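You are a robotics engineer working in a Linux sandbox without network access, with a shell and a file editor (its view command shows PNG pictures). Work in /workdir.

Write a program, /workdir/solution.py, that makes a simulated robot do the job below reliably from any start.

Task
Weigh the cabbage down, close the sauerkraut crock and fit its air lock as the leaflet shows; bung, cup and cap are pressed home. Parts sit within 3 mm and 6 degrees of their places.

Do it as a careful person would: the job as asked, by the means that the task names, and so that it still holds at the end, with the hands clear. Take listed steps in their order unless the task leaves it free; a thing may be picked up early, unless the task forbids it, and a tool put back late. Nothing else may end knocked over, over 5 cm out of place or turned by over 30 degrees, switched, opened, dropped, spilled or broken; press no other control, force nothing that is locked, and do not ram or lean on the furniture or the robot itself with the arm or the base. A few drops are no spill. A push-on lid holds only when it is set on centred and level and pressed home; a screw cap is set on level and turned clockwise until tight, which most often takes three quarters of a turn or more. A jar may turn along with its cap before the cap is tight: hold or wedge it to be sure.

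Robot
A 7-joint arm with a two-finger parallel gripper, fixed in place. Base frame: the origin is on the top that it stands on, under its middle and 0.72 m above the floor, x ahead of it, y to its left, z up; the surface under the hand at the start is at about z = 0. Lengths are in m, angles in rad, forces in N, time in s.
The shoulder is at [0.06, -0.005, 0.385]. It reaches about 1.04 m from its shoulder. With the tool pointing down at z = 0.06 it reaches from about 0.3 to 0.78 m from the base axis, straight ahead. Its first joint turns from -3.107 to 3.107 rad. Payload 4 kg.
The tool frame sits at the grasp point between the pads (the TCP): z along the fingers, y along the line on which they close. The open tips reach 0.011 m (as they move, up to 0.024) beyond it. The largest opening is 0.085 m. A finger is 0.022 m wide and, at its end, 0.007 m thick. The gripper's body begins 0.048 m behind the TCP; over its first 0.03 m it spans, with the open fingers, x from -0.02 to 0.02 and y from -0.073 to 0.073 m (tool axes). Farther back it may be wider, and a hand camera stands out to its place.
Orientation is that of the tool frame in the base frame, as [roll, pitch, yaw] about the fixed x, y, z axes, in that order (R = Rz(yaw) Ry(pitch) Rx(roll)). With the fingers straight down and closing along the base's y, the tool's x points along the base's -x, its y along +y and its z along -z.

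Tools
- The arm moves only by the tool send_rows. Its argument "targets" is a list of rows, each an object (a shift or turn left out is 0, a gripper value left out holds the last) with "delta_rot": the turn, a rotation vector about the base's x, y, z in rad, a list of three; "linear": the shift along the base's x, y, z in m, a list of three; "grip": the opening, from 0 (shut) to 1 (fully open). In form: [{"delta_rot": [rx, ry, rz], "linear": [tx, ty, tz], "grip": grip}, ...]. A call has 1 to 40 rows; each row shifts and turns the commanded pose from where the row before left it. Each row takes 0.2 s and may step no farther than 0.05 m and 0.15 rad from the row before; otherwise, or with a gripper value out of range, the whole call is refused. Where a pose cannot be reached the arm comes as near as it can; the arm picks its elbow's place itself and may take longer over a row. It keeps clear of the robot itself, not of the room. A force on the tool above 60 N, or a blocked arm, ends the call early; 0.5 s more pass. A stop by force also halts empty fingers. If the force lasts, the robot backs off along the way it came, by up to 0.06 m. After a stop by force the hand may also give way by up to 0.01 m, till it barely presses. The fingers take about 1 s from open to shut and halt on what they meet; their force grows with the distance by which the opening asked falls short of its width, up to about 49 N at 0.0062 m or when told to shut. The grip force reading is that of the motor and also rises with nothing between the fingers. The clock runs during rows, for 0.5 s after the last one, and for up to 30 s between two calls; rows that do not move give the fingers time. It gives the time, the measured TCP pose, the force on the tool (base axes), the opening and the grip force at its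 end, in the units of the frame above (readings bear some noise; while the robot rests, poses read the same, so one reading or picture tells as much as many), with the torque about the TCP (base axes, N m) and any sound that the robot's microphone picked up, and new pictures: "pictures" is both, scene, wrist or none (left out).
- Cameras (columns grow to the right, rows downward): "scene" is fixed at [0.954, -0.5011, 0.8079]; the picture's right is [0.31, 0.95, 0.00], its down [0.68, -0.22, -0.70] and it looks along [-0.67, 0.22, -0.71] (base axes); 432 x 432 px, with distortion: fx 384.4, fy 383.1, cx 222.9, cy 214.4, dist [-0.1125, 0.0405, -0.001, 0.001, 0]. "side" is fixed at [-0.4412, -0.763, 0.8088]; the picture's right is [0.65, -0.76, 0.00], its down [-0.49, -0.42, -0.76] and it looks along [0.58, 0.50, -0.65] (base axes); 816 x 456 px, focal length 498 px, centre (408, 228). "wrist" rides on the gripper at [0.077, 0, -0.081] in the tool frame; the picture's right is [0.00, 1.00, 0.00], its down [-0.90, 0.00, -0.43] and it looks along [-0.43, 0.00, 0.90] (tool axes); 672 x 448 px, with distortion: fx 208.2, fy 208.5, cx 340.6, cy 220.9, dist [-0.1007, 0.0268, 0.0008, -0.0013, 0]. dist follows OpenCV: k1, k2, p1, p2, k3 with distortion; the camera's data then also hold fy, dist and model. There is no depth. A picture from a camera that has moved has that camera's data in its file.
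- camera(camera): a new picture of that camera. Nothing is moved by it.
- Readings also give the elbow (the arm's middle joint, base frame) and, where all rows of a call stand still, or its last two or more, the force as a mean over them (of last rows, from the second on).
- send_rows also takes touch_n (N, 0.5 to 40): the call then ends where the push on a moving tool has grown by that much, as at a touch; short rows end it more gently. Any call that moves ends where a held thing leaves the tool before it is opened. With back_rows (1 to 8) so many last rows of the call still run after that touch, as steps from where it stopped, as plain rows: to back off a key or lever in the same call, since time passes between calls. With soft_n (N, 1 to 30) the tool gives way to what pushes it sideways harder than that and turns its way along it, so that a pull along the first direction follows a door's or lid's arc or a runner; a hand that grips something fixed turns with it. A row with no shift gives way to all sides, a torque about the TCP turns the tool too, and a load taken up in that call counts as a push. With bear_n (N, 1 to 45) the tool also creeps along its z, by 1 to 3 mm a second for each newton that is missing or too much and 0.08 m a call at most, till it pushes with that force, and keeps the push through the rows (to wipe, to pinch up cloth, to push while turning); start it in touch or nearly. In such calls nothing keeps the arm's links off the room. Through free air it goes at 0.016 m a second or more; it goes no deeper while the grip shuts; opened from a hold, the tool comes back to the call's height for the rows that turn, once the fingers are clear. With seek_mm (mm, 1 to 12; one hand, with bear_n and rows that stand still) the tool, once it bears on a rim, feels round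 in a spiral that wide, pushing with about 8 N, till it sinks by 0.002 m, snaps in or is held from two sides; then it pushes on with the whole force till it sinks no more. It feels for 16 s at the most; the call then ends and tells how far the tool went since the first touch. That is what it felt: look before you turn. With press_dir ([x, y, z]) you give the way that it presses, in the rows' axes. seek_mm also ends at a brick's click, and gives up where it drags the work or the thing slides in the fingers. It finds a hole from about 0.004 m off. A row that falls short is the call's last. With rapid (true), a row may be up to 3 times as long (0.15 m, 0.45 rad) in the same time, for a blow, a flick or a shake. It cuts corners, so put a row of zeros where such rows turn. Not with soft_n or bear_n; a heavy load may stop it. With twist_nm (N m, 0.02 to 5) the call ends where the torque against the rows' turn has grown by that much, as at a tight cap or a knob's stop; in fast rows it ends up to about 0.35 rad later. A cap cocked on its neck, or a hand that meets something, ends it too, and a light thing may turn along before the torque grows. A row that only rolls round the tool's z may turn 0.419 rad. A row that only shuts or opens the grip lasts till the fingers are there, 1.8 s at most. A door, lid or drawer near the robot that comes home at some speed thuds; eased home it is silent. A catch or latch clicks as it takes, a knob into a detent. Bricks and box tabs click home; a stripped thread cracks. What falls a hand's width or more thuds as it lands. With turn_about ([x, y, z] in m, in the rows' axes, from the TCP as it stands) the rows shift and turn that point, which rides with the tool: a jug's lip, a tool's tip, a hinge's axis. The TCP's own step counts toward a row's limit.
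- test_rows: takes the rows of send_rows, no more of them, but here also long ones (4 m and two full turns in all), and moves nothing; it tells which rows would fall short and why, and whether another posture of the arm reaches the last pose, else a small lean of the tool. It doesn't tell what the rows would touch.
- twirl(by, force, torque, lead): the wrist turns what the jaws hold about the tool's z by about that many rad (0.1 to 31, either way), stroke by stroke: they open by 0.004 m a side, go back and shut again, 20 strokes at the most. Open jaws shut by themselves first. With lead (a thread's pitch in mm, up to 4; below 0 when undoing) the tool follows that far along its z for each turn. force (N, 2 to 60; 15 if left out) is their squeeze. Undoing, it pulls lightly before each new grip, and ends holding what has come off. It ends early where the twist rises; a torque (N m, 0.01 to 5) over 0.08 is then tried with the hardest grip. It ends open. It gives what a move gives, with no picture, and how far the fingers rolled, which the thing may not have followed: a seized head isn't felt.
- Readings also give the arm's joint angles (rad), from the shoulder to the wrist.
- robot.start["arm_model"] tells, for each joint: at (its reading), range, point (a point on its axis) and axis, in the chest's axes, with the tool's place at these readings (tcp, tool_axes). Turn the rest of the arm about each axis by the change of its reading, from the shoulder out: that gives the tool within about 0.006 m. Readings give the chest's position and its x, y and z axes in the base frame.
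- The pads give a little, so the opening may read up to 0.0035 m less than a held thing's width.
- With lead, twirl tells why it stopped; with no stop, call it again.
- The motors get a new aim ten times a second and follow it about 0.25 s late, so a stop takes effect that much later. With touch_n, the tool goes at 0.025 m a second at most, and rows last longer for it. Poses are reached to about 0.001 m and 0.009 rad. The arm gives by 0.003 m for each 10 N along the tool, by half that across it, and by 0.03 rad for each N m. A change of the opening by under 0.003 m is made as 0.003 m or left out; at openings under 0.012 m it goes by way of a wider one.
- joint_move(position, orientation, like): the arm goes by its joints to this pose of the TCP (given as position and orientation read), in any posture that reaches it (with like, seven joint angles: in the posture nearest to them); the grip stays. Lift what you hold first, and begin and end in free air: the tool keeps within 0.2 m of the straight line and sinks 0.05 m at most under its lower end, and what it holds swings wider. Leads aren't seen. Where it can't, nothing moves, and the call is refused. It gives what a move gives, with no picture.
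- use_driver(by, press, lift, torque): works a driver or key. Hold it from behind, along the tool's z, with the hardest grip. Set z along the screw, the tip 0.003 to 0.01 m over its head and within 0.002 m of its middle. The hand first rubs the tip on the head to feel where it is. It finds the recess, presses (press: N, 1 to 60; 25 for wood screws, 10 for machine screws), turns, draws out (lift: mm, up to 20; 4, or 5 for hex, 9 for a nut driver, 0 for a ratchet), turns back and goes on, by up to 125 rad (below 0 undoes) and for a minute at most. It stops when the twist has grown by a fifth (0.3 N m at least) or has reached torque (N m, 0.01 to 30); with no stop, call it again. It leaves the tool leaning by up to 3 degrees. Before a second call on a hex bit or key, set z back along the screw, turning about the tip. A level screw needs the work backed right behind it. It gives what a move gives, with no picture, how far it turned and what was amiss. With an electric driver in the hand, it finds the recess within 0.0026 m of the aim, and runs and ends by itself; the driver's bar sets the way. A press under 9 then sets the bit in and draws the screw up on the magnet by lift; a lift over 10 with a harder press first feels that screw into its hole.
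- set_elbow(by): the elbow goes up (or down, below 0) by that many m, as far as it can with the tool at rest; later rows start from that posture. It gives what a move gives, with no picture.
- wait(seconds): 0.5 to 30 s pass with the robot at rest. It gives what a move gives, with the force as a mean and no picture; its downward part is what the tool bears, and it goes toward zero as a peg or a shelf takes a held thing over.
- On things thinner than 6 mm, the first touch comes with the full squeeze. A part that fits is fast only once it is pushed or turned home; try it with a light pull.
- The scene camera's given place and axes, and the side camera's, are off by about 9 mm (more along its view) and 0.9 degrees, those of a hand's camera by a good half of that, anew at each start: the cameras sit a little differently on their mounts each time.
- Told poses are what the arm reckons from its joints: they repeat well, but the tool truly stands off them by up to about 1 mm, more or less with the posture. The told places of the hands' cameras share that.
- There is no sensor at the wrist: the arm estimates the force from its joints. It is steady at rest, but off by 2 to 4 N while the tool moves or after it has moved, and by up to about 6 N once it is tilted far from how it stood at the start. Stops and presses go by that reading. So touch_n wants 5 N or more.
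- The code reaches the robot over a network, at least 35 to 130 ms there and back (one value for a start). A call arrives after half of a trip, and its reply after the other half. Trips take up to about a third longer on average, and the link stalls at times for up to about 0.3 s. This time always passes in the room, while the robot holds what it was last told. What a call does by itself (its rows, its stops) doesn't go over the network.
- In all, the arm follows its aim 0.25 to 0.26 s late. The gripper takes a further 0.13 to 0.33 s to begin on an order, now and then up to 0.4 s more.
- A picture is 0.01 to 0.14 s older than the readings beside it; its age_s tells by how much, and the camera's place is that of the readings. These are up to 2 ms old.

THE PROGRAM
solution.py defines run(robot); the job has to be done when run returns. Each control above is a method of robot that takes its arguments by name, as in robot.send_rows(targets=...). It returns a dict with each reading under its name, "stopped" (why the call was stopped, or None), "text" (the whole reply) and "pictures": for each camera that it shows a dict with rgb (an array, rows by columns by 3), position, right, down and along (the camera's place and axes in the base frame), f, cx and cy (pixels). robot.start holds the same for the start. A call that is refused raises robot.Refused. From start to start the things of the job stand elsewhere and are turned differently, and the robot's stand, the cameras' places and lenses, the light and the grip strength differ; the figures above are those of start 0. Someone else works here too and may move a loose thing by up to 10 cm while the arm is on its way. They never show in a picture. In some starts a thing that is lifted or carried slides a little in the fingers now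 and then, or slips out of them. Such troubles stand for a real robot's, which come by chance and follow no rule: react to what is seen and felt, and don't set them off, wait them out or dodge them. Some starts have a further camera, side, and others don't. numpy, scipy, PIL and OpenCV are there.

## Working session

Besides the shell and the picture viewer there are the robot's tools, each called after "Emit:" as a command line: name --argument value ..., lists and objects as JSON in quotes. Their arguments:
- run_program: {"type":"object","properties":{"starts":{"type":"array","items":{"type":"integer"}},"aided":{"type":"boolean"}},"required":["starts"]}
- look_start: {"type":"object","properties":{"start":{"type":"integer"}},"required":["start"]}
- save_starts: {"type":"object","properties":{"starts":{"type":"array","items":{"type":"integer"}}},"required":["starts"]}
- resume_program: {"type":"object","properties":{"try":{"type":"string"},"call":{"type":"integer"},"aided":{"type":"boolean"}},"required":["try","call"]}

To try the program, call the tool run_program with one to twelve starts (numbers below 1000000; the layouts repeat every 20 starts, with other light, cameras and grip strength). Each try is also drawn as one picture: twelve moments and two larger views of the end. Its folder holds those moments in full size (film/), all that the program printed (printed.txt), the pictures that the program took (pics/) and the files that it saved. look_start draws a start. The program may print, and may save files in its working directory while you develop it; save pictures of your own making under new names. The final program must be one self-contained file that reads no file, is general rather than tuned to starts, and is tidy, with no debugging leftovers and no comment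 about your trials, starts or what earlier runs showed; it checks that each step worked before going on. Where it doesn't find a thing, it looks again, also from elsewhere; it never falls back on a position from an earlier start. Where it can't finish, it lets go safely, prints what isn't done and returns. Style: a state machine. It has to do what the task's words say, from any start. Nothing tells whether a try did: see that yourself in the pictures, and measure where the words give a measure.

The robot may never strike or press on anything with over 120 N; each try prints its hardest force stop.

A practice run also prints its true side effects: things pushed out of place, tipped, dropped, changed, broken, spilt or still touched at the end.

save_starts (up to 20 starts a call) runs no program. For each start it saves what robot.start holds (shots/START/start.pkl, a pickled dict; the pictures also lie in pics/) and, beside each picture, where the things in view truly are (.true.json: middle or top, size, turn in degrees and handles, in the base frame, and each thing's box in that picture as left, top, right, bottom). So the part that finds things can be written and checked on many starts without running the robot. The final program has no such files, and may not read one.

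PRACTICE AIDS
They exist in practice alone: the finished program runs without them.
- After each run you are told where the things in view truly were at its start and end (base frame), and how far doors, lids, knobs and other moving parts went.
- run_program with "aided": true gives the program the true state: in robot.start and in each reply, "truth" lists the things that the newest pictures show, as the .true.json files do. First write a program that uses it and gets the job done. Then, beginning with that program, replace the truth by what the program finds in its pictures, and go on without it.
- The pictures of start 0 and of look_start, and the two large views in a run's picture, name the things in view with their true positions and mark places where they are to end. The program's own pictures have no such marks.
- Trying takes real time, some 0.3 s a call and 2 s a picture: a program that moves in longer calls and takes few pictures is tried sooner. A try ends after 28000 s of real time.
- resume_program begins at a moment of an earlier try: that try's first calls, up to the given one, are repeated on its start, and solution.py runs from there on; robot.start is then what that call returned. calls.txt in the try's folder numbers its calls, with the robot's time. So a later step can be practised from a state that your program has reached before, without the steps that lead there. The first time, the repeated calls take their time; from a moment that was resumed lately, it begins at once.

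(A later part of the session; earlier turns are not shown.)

Emit:
run_program --starts '[115,116,117,118,119,220,221,222,223,224,225,226]'

```text
start 115: the program ran to its end; ended at 612 s after 307 calls; force stops 0; side effects: none; picture: runs/017_start115/film.png
truly, at the start (base frame, m): sauerkraut crock middle [0.141, -0.232, 0.09], turned 1.0 degrees; pressing disc middle [-0.043, -0.29, 0.035], turned 1.0 degrees; half weight middle [0.039, -0.44, 0.031], turned 151.0 degrees; half weight middle [-0.152, -0.45, 0.031], turned -7.0 degrees; rubber gasket middle [0.331, -0.172, 0.017], turned -93.0 degrees; crock lid middle [-0.205, -0.283, 0.036], turned 1.0 degrees; air lock bell middle [0.444, -0.275, 0.03], turned 12.0 degrees; rubber bung middle [0.553, -0.282, 0.025], turned -93.0 degrees; air lock cup middle [0.203, -0.415, 0.03], turned 116.0 degrees; air lock cap middle [0.142, -0.397, 0.022], turned 92.0 degrees; crock board middle [0.142, -0.307, 0.017], turned 1.0 degrees
truly, at the end (base frame, m): sauerkraut crock middle [0.141, -0.232, 0.09], turned 1.0 degrees; pressing disc middle [0.141, -0.232, 0.133], turned 32.0 degrees; half weight middle [0.142, -0.261, 0.137], turned -179.0 degrees; half weight middle [0.14, -0.203, 0.137], turned 1.0 degrees; rubber gasket middle [0.141, -0.232, 0.167], turned -48.0 degrees; crock lid middle [0.141, -0.233, 0.187], turned 61.0 degrees; air lock bell middle [0.142, -0.233, 0.252], turned -153.0 degrees; rubber bung middle [0.141, -0.233, 0.21], turned -142.0 degrees; air lock cup middle [0.141, -0.233, 0.235], turned 120.0 degrees; air lock cap middle [0.141, -0.233, 0.266], turned 93.0 degrees; crock board middle [0.143, -0.307, 0.017], turned 1.0 degrees
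truly, parts that move: microwave power dial turns from 0 (shut) to 180 (open) degrees: 180 at the start, 180 to 180 on the way, 180 at the end; microwave timer dial turns from 0 (shut) to 300 (open) degrees: 0 at the start, 0 to 0 on the way, 0 at the end; radio tuning knob turns from 0 (shut) to 270 (open) degrees: 0 at the start, 0 to 0 on the way, 0 at the end
inspect: the air lock bell is off its place
The crock is closed and its air lock is fitted.

start 116: the program ran to its end; ended at 645 s after 309 calls; force stops 0; side effects: none; picture: runs/017_start116/film.png
truly, at the start (base frame, m): sauerkraut crock middle [0.141, -0.218, 0.09], turned -1.0 degrees; pressing disc middle [-0.045, -0.269, 0.035], turned -1.0 degrees; half weight middle [0.024, -0.413, 0.031], turned 42.0 degrees; half weight middle [-0.232, -0.41, 0.031], turned -15.0 degrees; rubber gasket middle [0.361, -0.245, 0.017], turned -149.0 degrees; crock lid middle [-0.207, -0.255, 0.036], turned -1.0 degrees; air lock bell middle [0.403, -0.385, 0.03], turned -105.0 degrees; rubber bung middle [0.236, -0.415, 0.025], turned 3.0 degrees; air lock cup middle [0.435, -0.458, 0.03], turned 98.0 degrees; air lock cap middle [0.562, -0.378, 0.022], turned -42.0 degrees; crock leaflet middle [0.453, 0.052, 0.133], turned -7.0 degrees
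truly, at the end (base frame, m): sauerkraut crock middle [0.141, -0.218, 0.09], turned -1.0 degrees; pressing disc middle [0.14, -0.218, 0.133], turned 14.0 degrees; half weight middle [0.142, -0.189, 0.137], turned -1.0 degrees; half weight middle [0.141, -0.246, 0.137], turned 179.0 degrees; rubber gasket middle [0.141, -0.219, 0.167], turned 163.0 degrees; crock lid middle [0.142, -0.219, 0.187], turned 57.0 degrees; air lock bell middle [0.143, -0.219, 0.252], turned -134.0 degrees; rubber bung middle [0.142, -0.219, 0.21], turned -10.0 degrees; air lock cup middle [0.142, -0.219, 0.235], turned 119.0 degrees; air lock cap middle [0.142, -0.219, 0.266], turned -88.0 degrees; crock board middle [0.139, -0.293, 0.017], turned -1.0 degrees
truly, parts that move: microwave power dial turns from 0 (shut) to 180 (open) degrees: 180 at the start, 180 to 180 on the way, 180 at the end; microwave timer dial turns from 0 (shut) to 300 (open) degrees: 0 at the start, 0 to 0 on the way, 0 at the end; radio volume knob turns from 0 (shut) to 270 (open) degrees: 0 at the start, 0 to 0 on the way, 0 at the end
grasp: the pressing disc is no longer between the fingers
The crock is closed and its air lock is fitted.

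start 117: the program ran to its end; ended at 713 s after 343 calls; force stops 0; side effects: none; picture: runs/017_start117/film.png
truly, at the start (base frame, m): sauerkraut crock middle [0.163, -0.224, 0.09], turned -2.0 degrees; pressing disc middle [-0.023, -0.275, 0.035], turned -2.0 degrees; half weight middle [-0.001, -0.439, 0.031], turned 174.0 degrees; half weight middle [-0.113, -0.421, 0.031], turned -105.0 degrees; rubber gasket middle [0.414, -0.306, 0.017], turned 95.0 degrees; crock lid middle [-0.185, -0.26, 0.036], turned -2.0 degrees; air lock bell middle [0.252, -0.395, 0.03], turned -34.0 degrees; rubber bung middle [0.637, -0.383, 0.013], turned 112.0 degrees; air lock cup middle [0.382, -0.426, 0.03], turned 75.0 degrees; air lock cap middle [0.564, -0.317, 0.022], turned 178.0 degrees; crock board middle [0.161, -0.299, 0.017], turned -2.0 degrees
truly, at the end (base frame, m): sauerkraut crock middle [0.163, -0.225, 0.09], turned -2.0 degrees; pressing disc middle [0.164, -0.224, 0.133], turned 42.0 degrees; half weight middle [0.162, -0.253, 0.137], turned 178.0 degrees; half weight middle [0.165, -0.195, 0.137], turned -2.0 degrees; rubber gasket middle [0.163, -0.224, 0.167], turned 77.0 degrees; crock lid middle [0.163, -0.225, 0.187], turned 72.0 degrees; air lock bell middle [0.163, -0.225, 0.252], turned -35.0 degrees; rubber bung middle [0.163, -0.225, 0.21], turned -129.0 degrees; air lock cup middle [0.163, -0.225, 0.235], turned -77.0 degrees; air lock cap middle [0.163, -0.225, 0.266], turned 146.0 degrees; crock board middle [0.161, -0.3, 0.017], turned -2.0 degrees; crock leaflet middle [0.442, 0.049, 0.133], turned -15.0 degrees
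truly, parts that move: microwave timer dial turns from 0 (shut) to 300 (open) degrees: 0 at the start, 0 to 0 on the way, 0 at the end; microwave power dial turns from 0 (shut) to 180 (open) degrees: 180 at the start, 180 to 180 on the way, 180 at the end; radio volume knob turns from 0 (shut) to 270 (open) degrees: 0 at the start, 0 to 0 on the way, 0 at the end; radio tuning knob turns from 0 (shut) to 270 (open) degrees: 0 at the start, 0 to 0 on the way, 0 at the end
The crock is closed and its air lock is fitted.

start 118: the program ran to its end; ended at 634 s after 319 calls; force stops 0; side effects: none; picture: runs/017_start118/film.png
truly, at the start (base frame, m): sauerkraut crock middle [0.144, -0.225, 0.09], turned 1.0 degrees; pressing disc middle [-0.024, -0.333, 0.035], turned -87.0 degrees; half weight middle [0.2, -0.394, 0.031], turned -108.0 degrees; half weight middle [-0.144, -0.445, 0.031], turned 9.0 degrees; rubber gasket middle [0.35, -0.281, 0.017], turned 1.0 degrees; crock lid middle [-0.202, -0.275, 0.036], turned 1.0 degrees; air lock bell middle [0.103, -0.394, 0.03], turned 59.0 degrees; rubber bung middle [0.311, -0.163, 0.025], turned -45.0 degrees; air lock cup middle [0.566, -0.303, 0.03], turned -23.0 degrees; air lock cap middle [0.53, -0.397, 0.022], turned 124.0 degrees; crock board middle [0.145, -0.3, 0.017], turned 1.0 degrees
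truly, at the end (base frame, m): sauerkraut crock middle [0.144, -0.225, 0.09], turned 1.0 degrees; pressing disc middle [0.144, -0.225, 0.133], turned -52.0 degrees; half weight middle [0.144, -0.196, 0.137], turned 1.0 degrees; half weight middle [0.145, -0.255, 0.137], turned -179.0 degrees; rubber gasket middle [0.143, -0.225, 0.167], turned -43.0 degrees; crock lid middle [0.144, -0.225, 0.187], turned 62.0 degrees; air lock bell middle [0.144, -0.225, 0.252], turned 73.0 degrees; rubber bung middle [0.144, -0.225, 0.21], turned -96.0 degrees; air lock cup middle [0.144, -0.225, 0.235], turned 120.0 degrees; air lock cap middle [0.144, -0.225, 0.266], turned 95.0 degrees; crock leaflet middle [0.419, 0.023, 0.133], turned 8.0 degrees; crock board middle [0.145, -0.3, 0.017], turned 1.0 degrees
truly, parts that move: microwave power dial turns from 0 (shut) to 180 (open) degrees: 180 at the start, 180 to 180 on the way, 180 at the end; microwave timer dial turns from 0 (shut) to 300 (open) degrees: 0 at the start, 0 to 0 on the way, 0 at the end; radio volume knob turns from 0 (shut) to 270 (open) degrees: 0 at the start, 0 to 0 on the way, 0 at the end; radio tuning knob turns from 0 (shut) to 270 (open) degrees: 0 at the start, 0 to 0 on the way, 0 at the end
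grasp: the pressing disc is no longer between the fingers
The crock is closed and its air lock is fitted.

start 119: the program ran to its end; ended at 676 s after 337 calls; force stops 0; side effects: none; picture: runs/017_start119/film.png
truly, at the start (base frame, m): sauerkraut crock middle [0.191, -0.227, 0.09], turned 2.0 degrees; pressing disc middle [0.008, -0.288, 0.035], turned 2.0 degrees; half weight middle [0.192, -0.41, 0.031], turned 154.0 degrees; half weight middle [-0.125, -0.433, 0.031], turned -3.0 degrees; rubber gasket middle [0.398, -0.28, 0.017], turned 2.0 degrees; crock lid middle [-0.154, -0.284, 0.036], turned 2.0 degrees; air lock bell middle [0.499, -0.373, 0.03], turned -11.0 degrees; rubber bung middle [0.078, -0.424, 0.025], turned -150.0 degrees; air lock cup middle [0.533, -0.298, 0.03], turned -40.0 degrees; air lock cap middle [0.557, -0.413, 0.022], turned -16.0 degrees; crock board middle [0.193, -0.302, 0.017], turned 2.0 degrees
truly, at the end (base frame, m): sauerkraut crock middle [0.191, -0.227, 0.09], turned 2.0 degrees; pressing disc middle [0.191, -0.227, 0.133], turned 48.0 degrees; half weight middle [0.193, -0.255, 0.137], turned -178.0 degrees; half weight middle [0.19, -0.197, 0.137], turned 2.0 degrees; rubber gasket middle [0.191, -0.228, 0.167], turned -10.0 degrees; crock lid middle [0.191, -0.227, 0.187], turned 108.0 degrees; air lock bell middle [0.19, -0.227, 0.252], turned -26.0 degrees; rubber bung middle [0.191, -0.227, 0.21], turned -119.0 degrees; air lock cup middle [0.191, -0.227, 0.235], turned -67.0 degrees; air lock cap middle [0.191, -0.227, 0.266], turned -29.0 degrees; crock board middle [0.193, -0.302, 0.017], turned 2.0 degrees; crock leaflet middle [0.429, 0.046, 0.133], turned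 3.0 degrees
truly, parts that move: microwave power dial turns from 0 (shut) to 180 (open) degrees: 180 at the start, 180 to 180 on the way, 180 at the end; microwave timer dial turns from 0 (shut) to 300 (open) degrees: 0 at the start, 0 to 0 on the way, 0 at the end; radio volume knob turns from 0 (shut) to 270 (open) degrees: 0 at the start, 0 to 0 on the way, 0 at the end; radio tuning knob turns from 0 (shut) to 270 (open) degrees: 0 at the start, 0 to 0 on the way, 0 at the end
carry: the lid slipped out of the fingers
carry: the arm could not swing the hand round
The crock is closed and its air lock is fitted.

start 220: the program ran to its end; ended at 619 s after 302 calls; force stops 0; side effects: none; picture: runs/017_start220/film.png
truly, at the start (base frame, m): sauerkraut crock middle [0.142, -0.225, 0.09], turned 1.0 degrees; pressing disc middle [-0.043, -0.282, 0.035], turned 1.0 degrees; half weight middle [0.105, -0.375, 0.031], turned -39.0 degrees; half weight middle [-0.08, -0.449, 0.031], turned 139.0 degrees; rubber gasket middle [0.367, -0.213, 0.017], turned 17.0 degrees; crock lid middle [-0.205, -0.274, 0.036], turned 1.0 degrees; air lock bell middle [0.202, -0.361, 0.03], turned -166.0 degrees; rubber bung middle [0.569, -0.357, 0.025], turned -125.0 degrees; air lock cup middle [0.644, -0.23, 0.018], turned -152.0 degrees; air lock cap middle [0.367, -0.422, 0.022], turned -177.0 degrees; crock leaflet middle [0.479, 0.031, 0.133], turned -3.0 degrees
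truly, at the end (base frame, m): sauerkraut crock middle [0.142, -0.225, 0.09], turned 1.0 degrees; pressing disc middle [0.143, -0.226, 0.133], turned 49.0 degrees; half weight middle [0.141, -0.197, 0.137], turned 1.0 degrees; half weight middle [0.142, -0.255, 0.137], turned -179.0 degrees; rubber gasket middle [0.142, -0.225, 0.167], turned 19.0 degrees; crock lid middle [0.141, -0.225, 0.187], turned 61.0 degrees; air lock bell middle [0.141, -0.225, 0.252], turned -165.0 degrees; rubber bung middle [0.141, -0.225, 0.21], turned 174.0 degrees; air lock cup middle [0.141, -0.225, 0.235], turned -95.0 degrees; air lock cap middle [0.141, -0.225, 0.266], turned 168.0 degrees; crock board middle [0.143, -0.3, 0.017], turned 1.0 degrees; crock leaflet middle [0.479, 0.031, 0.133], turned -3.0 degrees
truly, parts that move: microwave power dial turns from 0 (shut) to 180 (open) degrees: 180 at the start, 180 to 180 on the way, 180 at the end; microwave timer dial turns from 0 (shut) to 300 (open) degrees: 0 at the start, 0 to 0 on the way, 0 at the end; radio volume knob turns from 0 (shut) to 270 (open) degrees: 0 at the start, 0 to 0 on the way, 0 at the end; radio tuning knob turns from 0 (shut) to 270 (open) degrees: 0 at the start, 0 to 0 on the way, 0 at the end
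carry: the pressing disc slipped out of the fingers
The crock is closed and its air lock is fitted.

start 221: the program ran to its end; ended at 639 s after 318 calls; force stops 0; side effects: none; picture: runs/017_start221/film.png
truly, at the start (base frame, m): sauerkraut crock middle [0.167, -0.224, 0.09], turned 2.0 degrees; pressing disc middle [-0.016, -0.285, 0.035], turned 2.0 degrees; half weight middle [0.211, -0.429, 0.031], turned 155.0 degrees; half weight middle [-0.01, -0.442, 0.031], turned 90.0 degrees; rubber gasket middle [0.428, -0.253, 0.017], turned 95.0 degrees; crock lid middle [-0.178, -0.281, 0.036], turned 2.0 degrees; air lock bell middle [0.194, -0.345, 0.03], turned -154.0 degrees; rubber bung middle [0.105, -0.341, 0.025], turned -55.0 degrees; air lock cup middle [0.571, -0.404, 0.03], turned -35.0 degrees; air lock cap middle [0.469, -0.424, 0.022], turned 126.0 degrees; crock leaflet middle [0.419, 0.04, 0.133], turned 6.0 degrees
truly, at the end (base frame, m): sauerkraut crock middle [0.167, -0.224, 0.09], turned 2.0 degrees; pressing disc middle [0.166, -0.224, 0.133], turned 48.0 degrees; half weight middle [0.168, -0.253, 0.137], turned -178.0 degrees; half weight middle [0.166, -0.195, 0.137], turned 2.0 degrees; rubber gasket middle [0.167, -0.224, 0.167], turned 67.0 degrees; crock lid middle [0.167, -0.224, 0.187], turned 78.0 degrees; air lock bell middle [0.166, -0.225, 0.252], turned -135.0 degrees; rubber bung middle [0.167, -0.224, 0.21], turned -24.0 degrees; air lock cup middle [0.167, -0.224, 0.235], turned -73.0 degrees; air lock cap middle [0.167, -0.224, 0.266], turned 113.0 degrees; crock board middle [0.17, -0.299, 0.017], turned 2.0 degrees; crock leaflet middle [0.419, 0.04, 0.133], turned 6.0 degrees
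truly, parts that move: microwave power dial turns from 0 (shut) to 180 (open) degrees: 180 at the start, 180 to 180 on the way, 180 at the end; microwave timer dial turns from 0 (shut) to 300 (open) degrees: 0 at the start, 0 to 0 on the way, 0 at the end
The crock is closed and its air lock is fitted.

start 222: the program ran to its end; ended at 769 s after 375 calls; force stops 0; side effects: none; picture: runs/017_start222/film.png
truly, at the start (base frame, m): sauerkraut crock middle [0.149, -0.236, 0.09], turned 1.0 degrees; pressing disc middle [0.18, -0.43, 0.035], turned 144.0 degrees; half weight middle [0.009, -0.454, 0.031], turned 97.0 degrees; half weight middle [-0.206, -0.414, 0.031], turned 163.0 degrees; rubber gasket middle [0.355, -0.293, 0.017], turned 1.0 degrees; crock lid middle [-0.197, -0.285, 0.036], turned 1.0 degrees; air lock bell middle [0.603, -0.362, 0.012], turned 92.0 degrees; rubber bung middle [0.391, -0.424, 0.025], turned 6.0 degrees; air lock cup middle [0.312, -0.16, 0.03], turned 16.0 degrees; air lock cap middle [0.513, -0.409, 0.022], turned 147.0 degrees; crock leaflet middle [0.477, 0.06, 0.133], turned 4.0 degrees
truly, at the end (base frame, m): sauerkraut crock middle [0.149, -0.236, 0.09], turned 1.0 degrees; pressing disc middle [0.15, -0.236, 0.133], turned 144.0 degrees; half weight middle [0.149, -0.208, 0.137], turned 1.0 degrees; half weight middle [0.15, -0.265, 0.137], turned -180.0 degrees; rubber gasket middle [0.149, -0.235, 0.167], turned -43.0 degrees; crock lid middle [0.148, -0.236, 0.187], turned 61.0 degrees; air lock bell middle [0.149, -0.236, 0.252], turned -39.0 degrees; rubber bung middle [0.148, -0.235, 0.21], turned -24.0 degrees; air lock cup middle [0.148, -0.235, 0.235], turned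 120.0 degrees; air lock cap middle [0.148, -0.235, 0.266], turned 116.0 degrees; crock board middle [0.15, -0.311, 0.017], turned 1.0 degrees
truly, parts that move: microwave power dial turns from 0 (shut) to 180 (open) degrees: 180 at the start, 180 to 180 on the way, 180 at the end; microwave timer dial turns from 0 (shut) to 300 (open) degrees: 0 at the start, 0 to 0 on the way, 0 at the end; radio volume knob turns from 0 (shut) to 270 (open) degrees: 0 at the start, 0 to 0 on the way, 0 at the end
The crock is closed and its air lock is fitted.

start 223: the program ran to its end; ended at 756 s after 347 calls; force stops 0; side effects: none; picture: runs/017_start223/film.png
truly, at the start (base frame, m): sauerkraut crock middle [0.158, -0.217, 0.09], turned 0.0 degrees; pressing disc middle [0.01, -0.397, 0.035], turned 64.0 degrees; half weight middle [0.195, -0.432, 0.031], turned -76.0 degrees; half weight middle [-0.164, -0.447, 0.031], turned 10.0 degrees; rubber gasket middle [0.376, -0.223, 0.017], turned -67.0 degrees; crock lid middle [-0.189, -0.26, 0.036], turned 0.0 degrees; air lock bell middle [0.414, -0.361, 0.03], turned -115.0 degrees; rubber bung middle [0.341, -0.407, 0.025], turned -15.0 degrees; air lock cup middle [0.477, -0.434, 0.03], turned -33.0 degrees; air lock cap middle [0.529, -0.335, 0.022], turned -30.0 degrees; crock board middle [0.158, -0.292, 0.017], turned 0.0 degrees
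truly, at the end (base frame, m): sauerkraut crock middle [0.159, -0.218, 0.09], turned 0.0 degrees; pressing disc middle [0.158, -0.217, 0.133], turned 94.0 degrees; half weight middle [0.158, -0.187, 0.137], turned 0.0 degrees; half weight middle [0.159, -0.245, 0.137], turned 180.0 degrees; rubber gasket middle [0.158, -0.216, 0.167], turned -129.0 degrees; crock lid middle [0.158, -0.217, 0.187], turned 74.0 degrees; air lock bell middle [0.158, -0.217, 0.252], turned -131.0 degrees; rubber bung middle [0.158, -0.217, 0.21], turned -15.0 degrees; air lock cup middle [0.158, -0.217, 0.235], turned 135.0 degrees; air lock cap middle [0.158, -0.217, 0.266], turned -60.0 degrees; crock board middle [0.158, -0.292, 0.017], turned 0.0 degrees
truly, parts that move: microwave power dial turns from 0 (shut) to 180 (open) degrees: 180 at the start, 180 to 180 on the way, 180 at the end; microwave timer dial turns from 0 (shut) to 300 (open) degrees: 0 at the start, 0 to 0 on the way, 0 at the end; radio volume knob turns from 0 (shut) to 270 (open) degrees: 0 at the start, 0 to 0 on the way, 0 at the end; radio tuning knob turns from 0 (shut) to 270 (open) degrees: 0 at the start, 0 to 0 on the way, 0 at the end
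locate: the arm did not get where it was sent
The crock is closed and its air lock is fitted.

start 224: the program ran to its end; ended at 652 s after 319 calls; force stops 0; side effects: none; picture: runs/017_start224/film.png
truly, at the start (base frame, m): sauerkraut crock middle [0.165, -0.22, 0.09], turned -1.0 degrees; pressing disc middle [0.013, -0.404, 0.035], turned 50.0 degrees; half weight middle [0.205, -0.388, 0.031], turned 90.0 degrees; half weight middle [-0.165, -0.398, 0.031], turned -162.0 degrees; rubber gasket middle [0.348, -0.237, 0.017], turned -2.0 degrees; crock lid middle [-0.182, -0.26, 0.036], turned -1.0 degrees; air lock bell middle [0.328, -0.431, 0.03], turned 59.0 degrees; rubber bung middle [0.126, -0.456, 0.025], turned 91.0 degrees; air lock cup middle [0.651, -0.261, 0.018], turned 6.0 degrees; air lock cap middle [0.602, -0.367, 0.019], turned 169.0 degrees; crock board middle [0.164, -0.295, 0.017], turned -1.0 degrees
truly, at the end (base frame, m): sauerkraut crock middle [0.165, -0.221, 0.09], turned -1.0 degrees; pressing disc middle [0.166, -0.22, 0.133], turned 80.0 degrees; half weight middle [0.166, -0.248, 0.137], turned 179.0 degrees; half weight middle [0.167, -0.192, 0.137], turned -1.0 degrees; rubber gasket middle [0.166, -0.221, 0.167], turned -64.0 degrees; crock lid middle [0.165, -0.221, 0.187], turned 74.0 degrees; air lock bell middle [0.167, -0.221, 0.252], turned 59.0 degrees; rubber bung middle [0.165, -0.221, 0.21], turned 103.0 degrees; air lock cup middle [0.165, -0.221, 0.235], turned 48.0 degrees; air lock cap middle [0.165, -0.221, 0.266], turned -160.0 degrees; crock board middle [0.164, -0.295, 0.017], turned -1.0 degrees
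truly, parts that move: microwave power dial turns from 0 (shut) to 180 (open) degrees: 180 at the start, 180 to 180 on the way, 180 at the end; microwave timer dial turns from 0 (shut) to 300 (open) degrees: 0 at the start, 0 to 0 on the way, 0 at the end; radio volume knob turns from 0 (shut) to 270 (open) degrees: 0 at the start, 0 to 0 on the way, 0 at the end; radio tuning knob turns from 0 (shut) to 270 (open) degrees: 0 at the start, 0 to 0 on the way, 0 at the end
The crock is closed and its air lock is fitted.

start 225: the program ran to its end; ended at 629 s after 304 calls; force stops 0; side effects: none; picture: runs/017_start225/film.png
truly, at the start (base frame, m): sauerkraut crock middle [0.149, -0.222, 0.09], turned 1.0 degrees; pressing disc middle [-0.036, -0.28, 0.035], turned 1.0 degrees; half weight middle [0.001, -0.405, 0.031], turned 1.0 degrees; half weight middle [-0.148, -0.454, 0.031], turned -23.0 degrees; rubber gasket middle [0.172, -0.407, 0.017], turned 12.0 degrees; crock lid middle [-0.198, -0.272, 0.036], turned 1.0 degrees; air lock bell middle [0.547, -0.269, 0.03], turned 141.0 degrees; rubber bung middle [0.486, -0.383, 0.025], turned 11.0 degrees; air lock cup middle [0.38, -0.264, 0.03], turned 94.0 degrees; air lock cap middle [0.282, -0.289, 0.022], turned -84.0 degrees; crock leaflet middle [0.441, 0.053, 0.133], turned -14.0 degrees
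truly, at the end (base frame, m): sauerkraut crock middle [0.149, -0.222, 0.09], turned 1.0 degrees; pressing disc middle [0.148, -0.221, 0.133], turned 32.0 degrees; half weight middle [0.148, -0.192, 0.137], turned 1.0 degrees; half weight middle [0.149, -0.251, 0.137], turned -179.0 degrees; rubber gasket middle [0.148, -0.223, 0.167], turned 12.0 degrees; crock lid middle [0.149, -0.222, 0.187], turned 62.0 degrees; air lock bell middle [0.15, -0.221, 0.252], turned 92.0 degrees; rubber bung middle [0.149, -0.222, 0.21], turned -15.0 degrees; air lock cup middle [0.149, -0.222, 0.235], turned 125.0 degrees; air lock cap middle [0.149, -0.222, 0.266], turned -110.0 degrees; crock board middle [0.15, -0.297, 0.017], turned 1.0 degrees
truly, parts that move: microwave timer dial turns from 0 (shut) to 300 (open) degrees: 0 at the start, 0 to 0 on the way, 0 at the end; microwave power dial turns from 0 (shut) to 180 (open) degrees: 180 at the start, 180 to 180 on the way, 180 at the end; radio volume knob turns from 0 (shut) to 270 (open) degrees: 0 at the start, 0 to 0 on the way, 0 at the end
The crock is closed and its air lock is fitted.

start 226: the program ran to its end; ended at 636 s after 309 calls; force stops 0; side effects: none; picture: runs/017_start226/film.png
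truly, at the start (base frame, m): sauerkraut crock middle [0.155, -0.224, 0.09], turned 0.0 degrees; pressing disc middle [-0.03, -0.278, 0.035], turned 0.0 degrees; half weight middle [0.022, -0.415, 0.031], turned -23.0 degrees; half weight middle [-0.192, -0.432, 0.031], turned 149.0 degrees; rubber gasket middle [0.384, -0.277, 0.017], turned -77.0 degrees; crock lid middle [-0.192, -0.267, 0.036], turned 0.0 degrees; air lock bell middle [0.191, -0.34, 0.03], turned -127.0 degrees; rubber bung middle [0.139, -0.433, 0.025], turned 113.0 degrees; air lock cup middle [0.538, -0.411, 0.03], turned 87.0 degrees; air lock cap middle [0.318, -0.436, 0.022], turned 77.0 degrees; crock board middle [0.154, -0.299, 0.017], turned 0.0 degrees
truly, at the end (base frame, m): sauerkraut crock middle [0.155, -0.224, 0.09], turned 0.0 degrees; pressing disc middle [0.155, -0.224, 0.133], turned 45.0 degrees; half weight middle [0.156, -0.195, 0.137], turned 0.0 degrees; half weight middle [0.155, -0.253, 0.137], turned 180.0 degrees; rubber gasket middle [0.155, -0.223, 0.167], turned -94.0 degrees; crock lid middle [0.155, -0.223, 0.187], turned 66.0 degrees; air lock bell middle [0.156, -0.223, 0.252], turned -115.0 degrees; rubber bung middle [0.155, -0.223, 0.21], turned 128.0 degrees; air lock cup middle [0.155, -0.223, 0.235], turned -72.0 degrees; air lock cap middle [0.155, -0.223, 0.266], turned 77.0 degrees; crock board middle [0.155, -0.299, 0.017], turned 0.0 degrees
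truly, parts that move: microwave timer dial turns from 0 (shut) to 300 (open) degrees: 0 at the start, 0 to 0 on the way, 0 at the end; microwave power dial turns from 0 (shut) to 180 (open) degrees: 180 at the start, 180 to 180 on the way, 180 at the end; radio volume knob turns from 0 (shut) to 270 (open) degrees: 0 at the start, 0 to 0 on the way, 0 at the end; radio tuning knob turns from 0 (shut) to 270 (open) degrees: 0 at the start, 0 to 0 on the way, 0 at the end
carry: the lid slipped out of the fingers
The crock is closed and its air lock is fitted.
```

```bash
cd /workdir && cat mk.sh && wc -l src/* && grep -n '^!!' runs/017_*/log.txt | head -40; grep -n 'leant' runs/017_*/log.txt | head
```

```text
#!/bin/sh
cd /workdir
if [ "$1" = final ]; then cat src/s[0-9]*.py > solution.py; else cat src/s[0-9]*.py dev/wrap.py $1 > solution.py; fi
python3 -c "import ast;ast.parse(open('solution.py').read())" && wc -l solution.py
    6 src/s0_head.py
  229 src/s1_geometry.py
  158 src/s2_parts.py
  404 src/s3_vision.py
  339 src/s4_arm.py
  159 src/s5_plan.py
  451 src/s6_job.py
 1746 total
runs/017_start115/log.txt:392:!! inspect: the air lock bell is off its place
runs/017_start115/log.txt:477:!! The crock is closed and its air lock is fitted.
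runs/017_start116/log.txt:46:!! grasp: the pressing disc is no longer between the fingers
runs/017_start116/log.txt:477:!! The crock is closed and its air lock is fitted.
runs/017_start117/log.txt:524:!! The crock is closed and its air lock is fitted.
runs/017_start118/log.txt:42:!! grasp: the pressing disc is no longer between the fingers
runs/017_start118/log.txt:489:!! The crock is closed and its air lock is fitted.
runs/017_start119/log.txt:206:!! carry: the lid slipped out of the fingers
runs/017_start119/log.txt:338:!! carry: the arm could not swing the hand round
runs/017_start119/log.txt:525:!! The crock is closed and its air lock is fitted.
runs/017_start220/log.txt:51:!! carry: the pressing disc slipped out of the fingers
runs/017_start220/log.txt:470:!! The crock is closed and its air lock is fitted.
runs/017_start221/log.txt:482:!! The crock is closed and its air lock is fitted.
runs/017_start222/log.txt:564:!! The crock is closed and its air lock is fitted.
runs/017_start223/log.txt:310:!! locate: the arm did not get where it was sent
runs/017_start223/log.txt:530:!! The crock is closed and its air lock is fitted.
runs/017_start224/log.txt:484:!! The crock is closed and its air lock is fitted.
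runs/017_start225/log.txt:463:!! The crock is closed and its air lock is fitted.
runs/017_start226/log.txt:210:!! carry: the lid slipped out of the fingers
runs/017_start226/log.txt:481:!! The crock is closed and its air lock is fitted.
```

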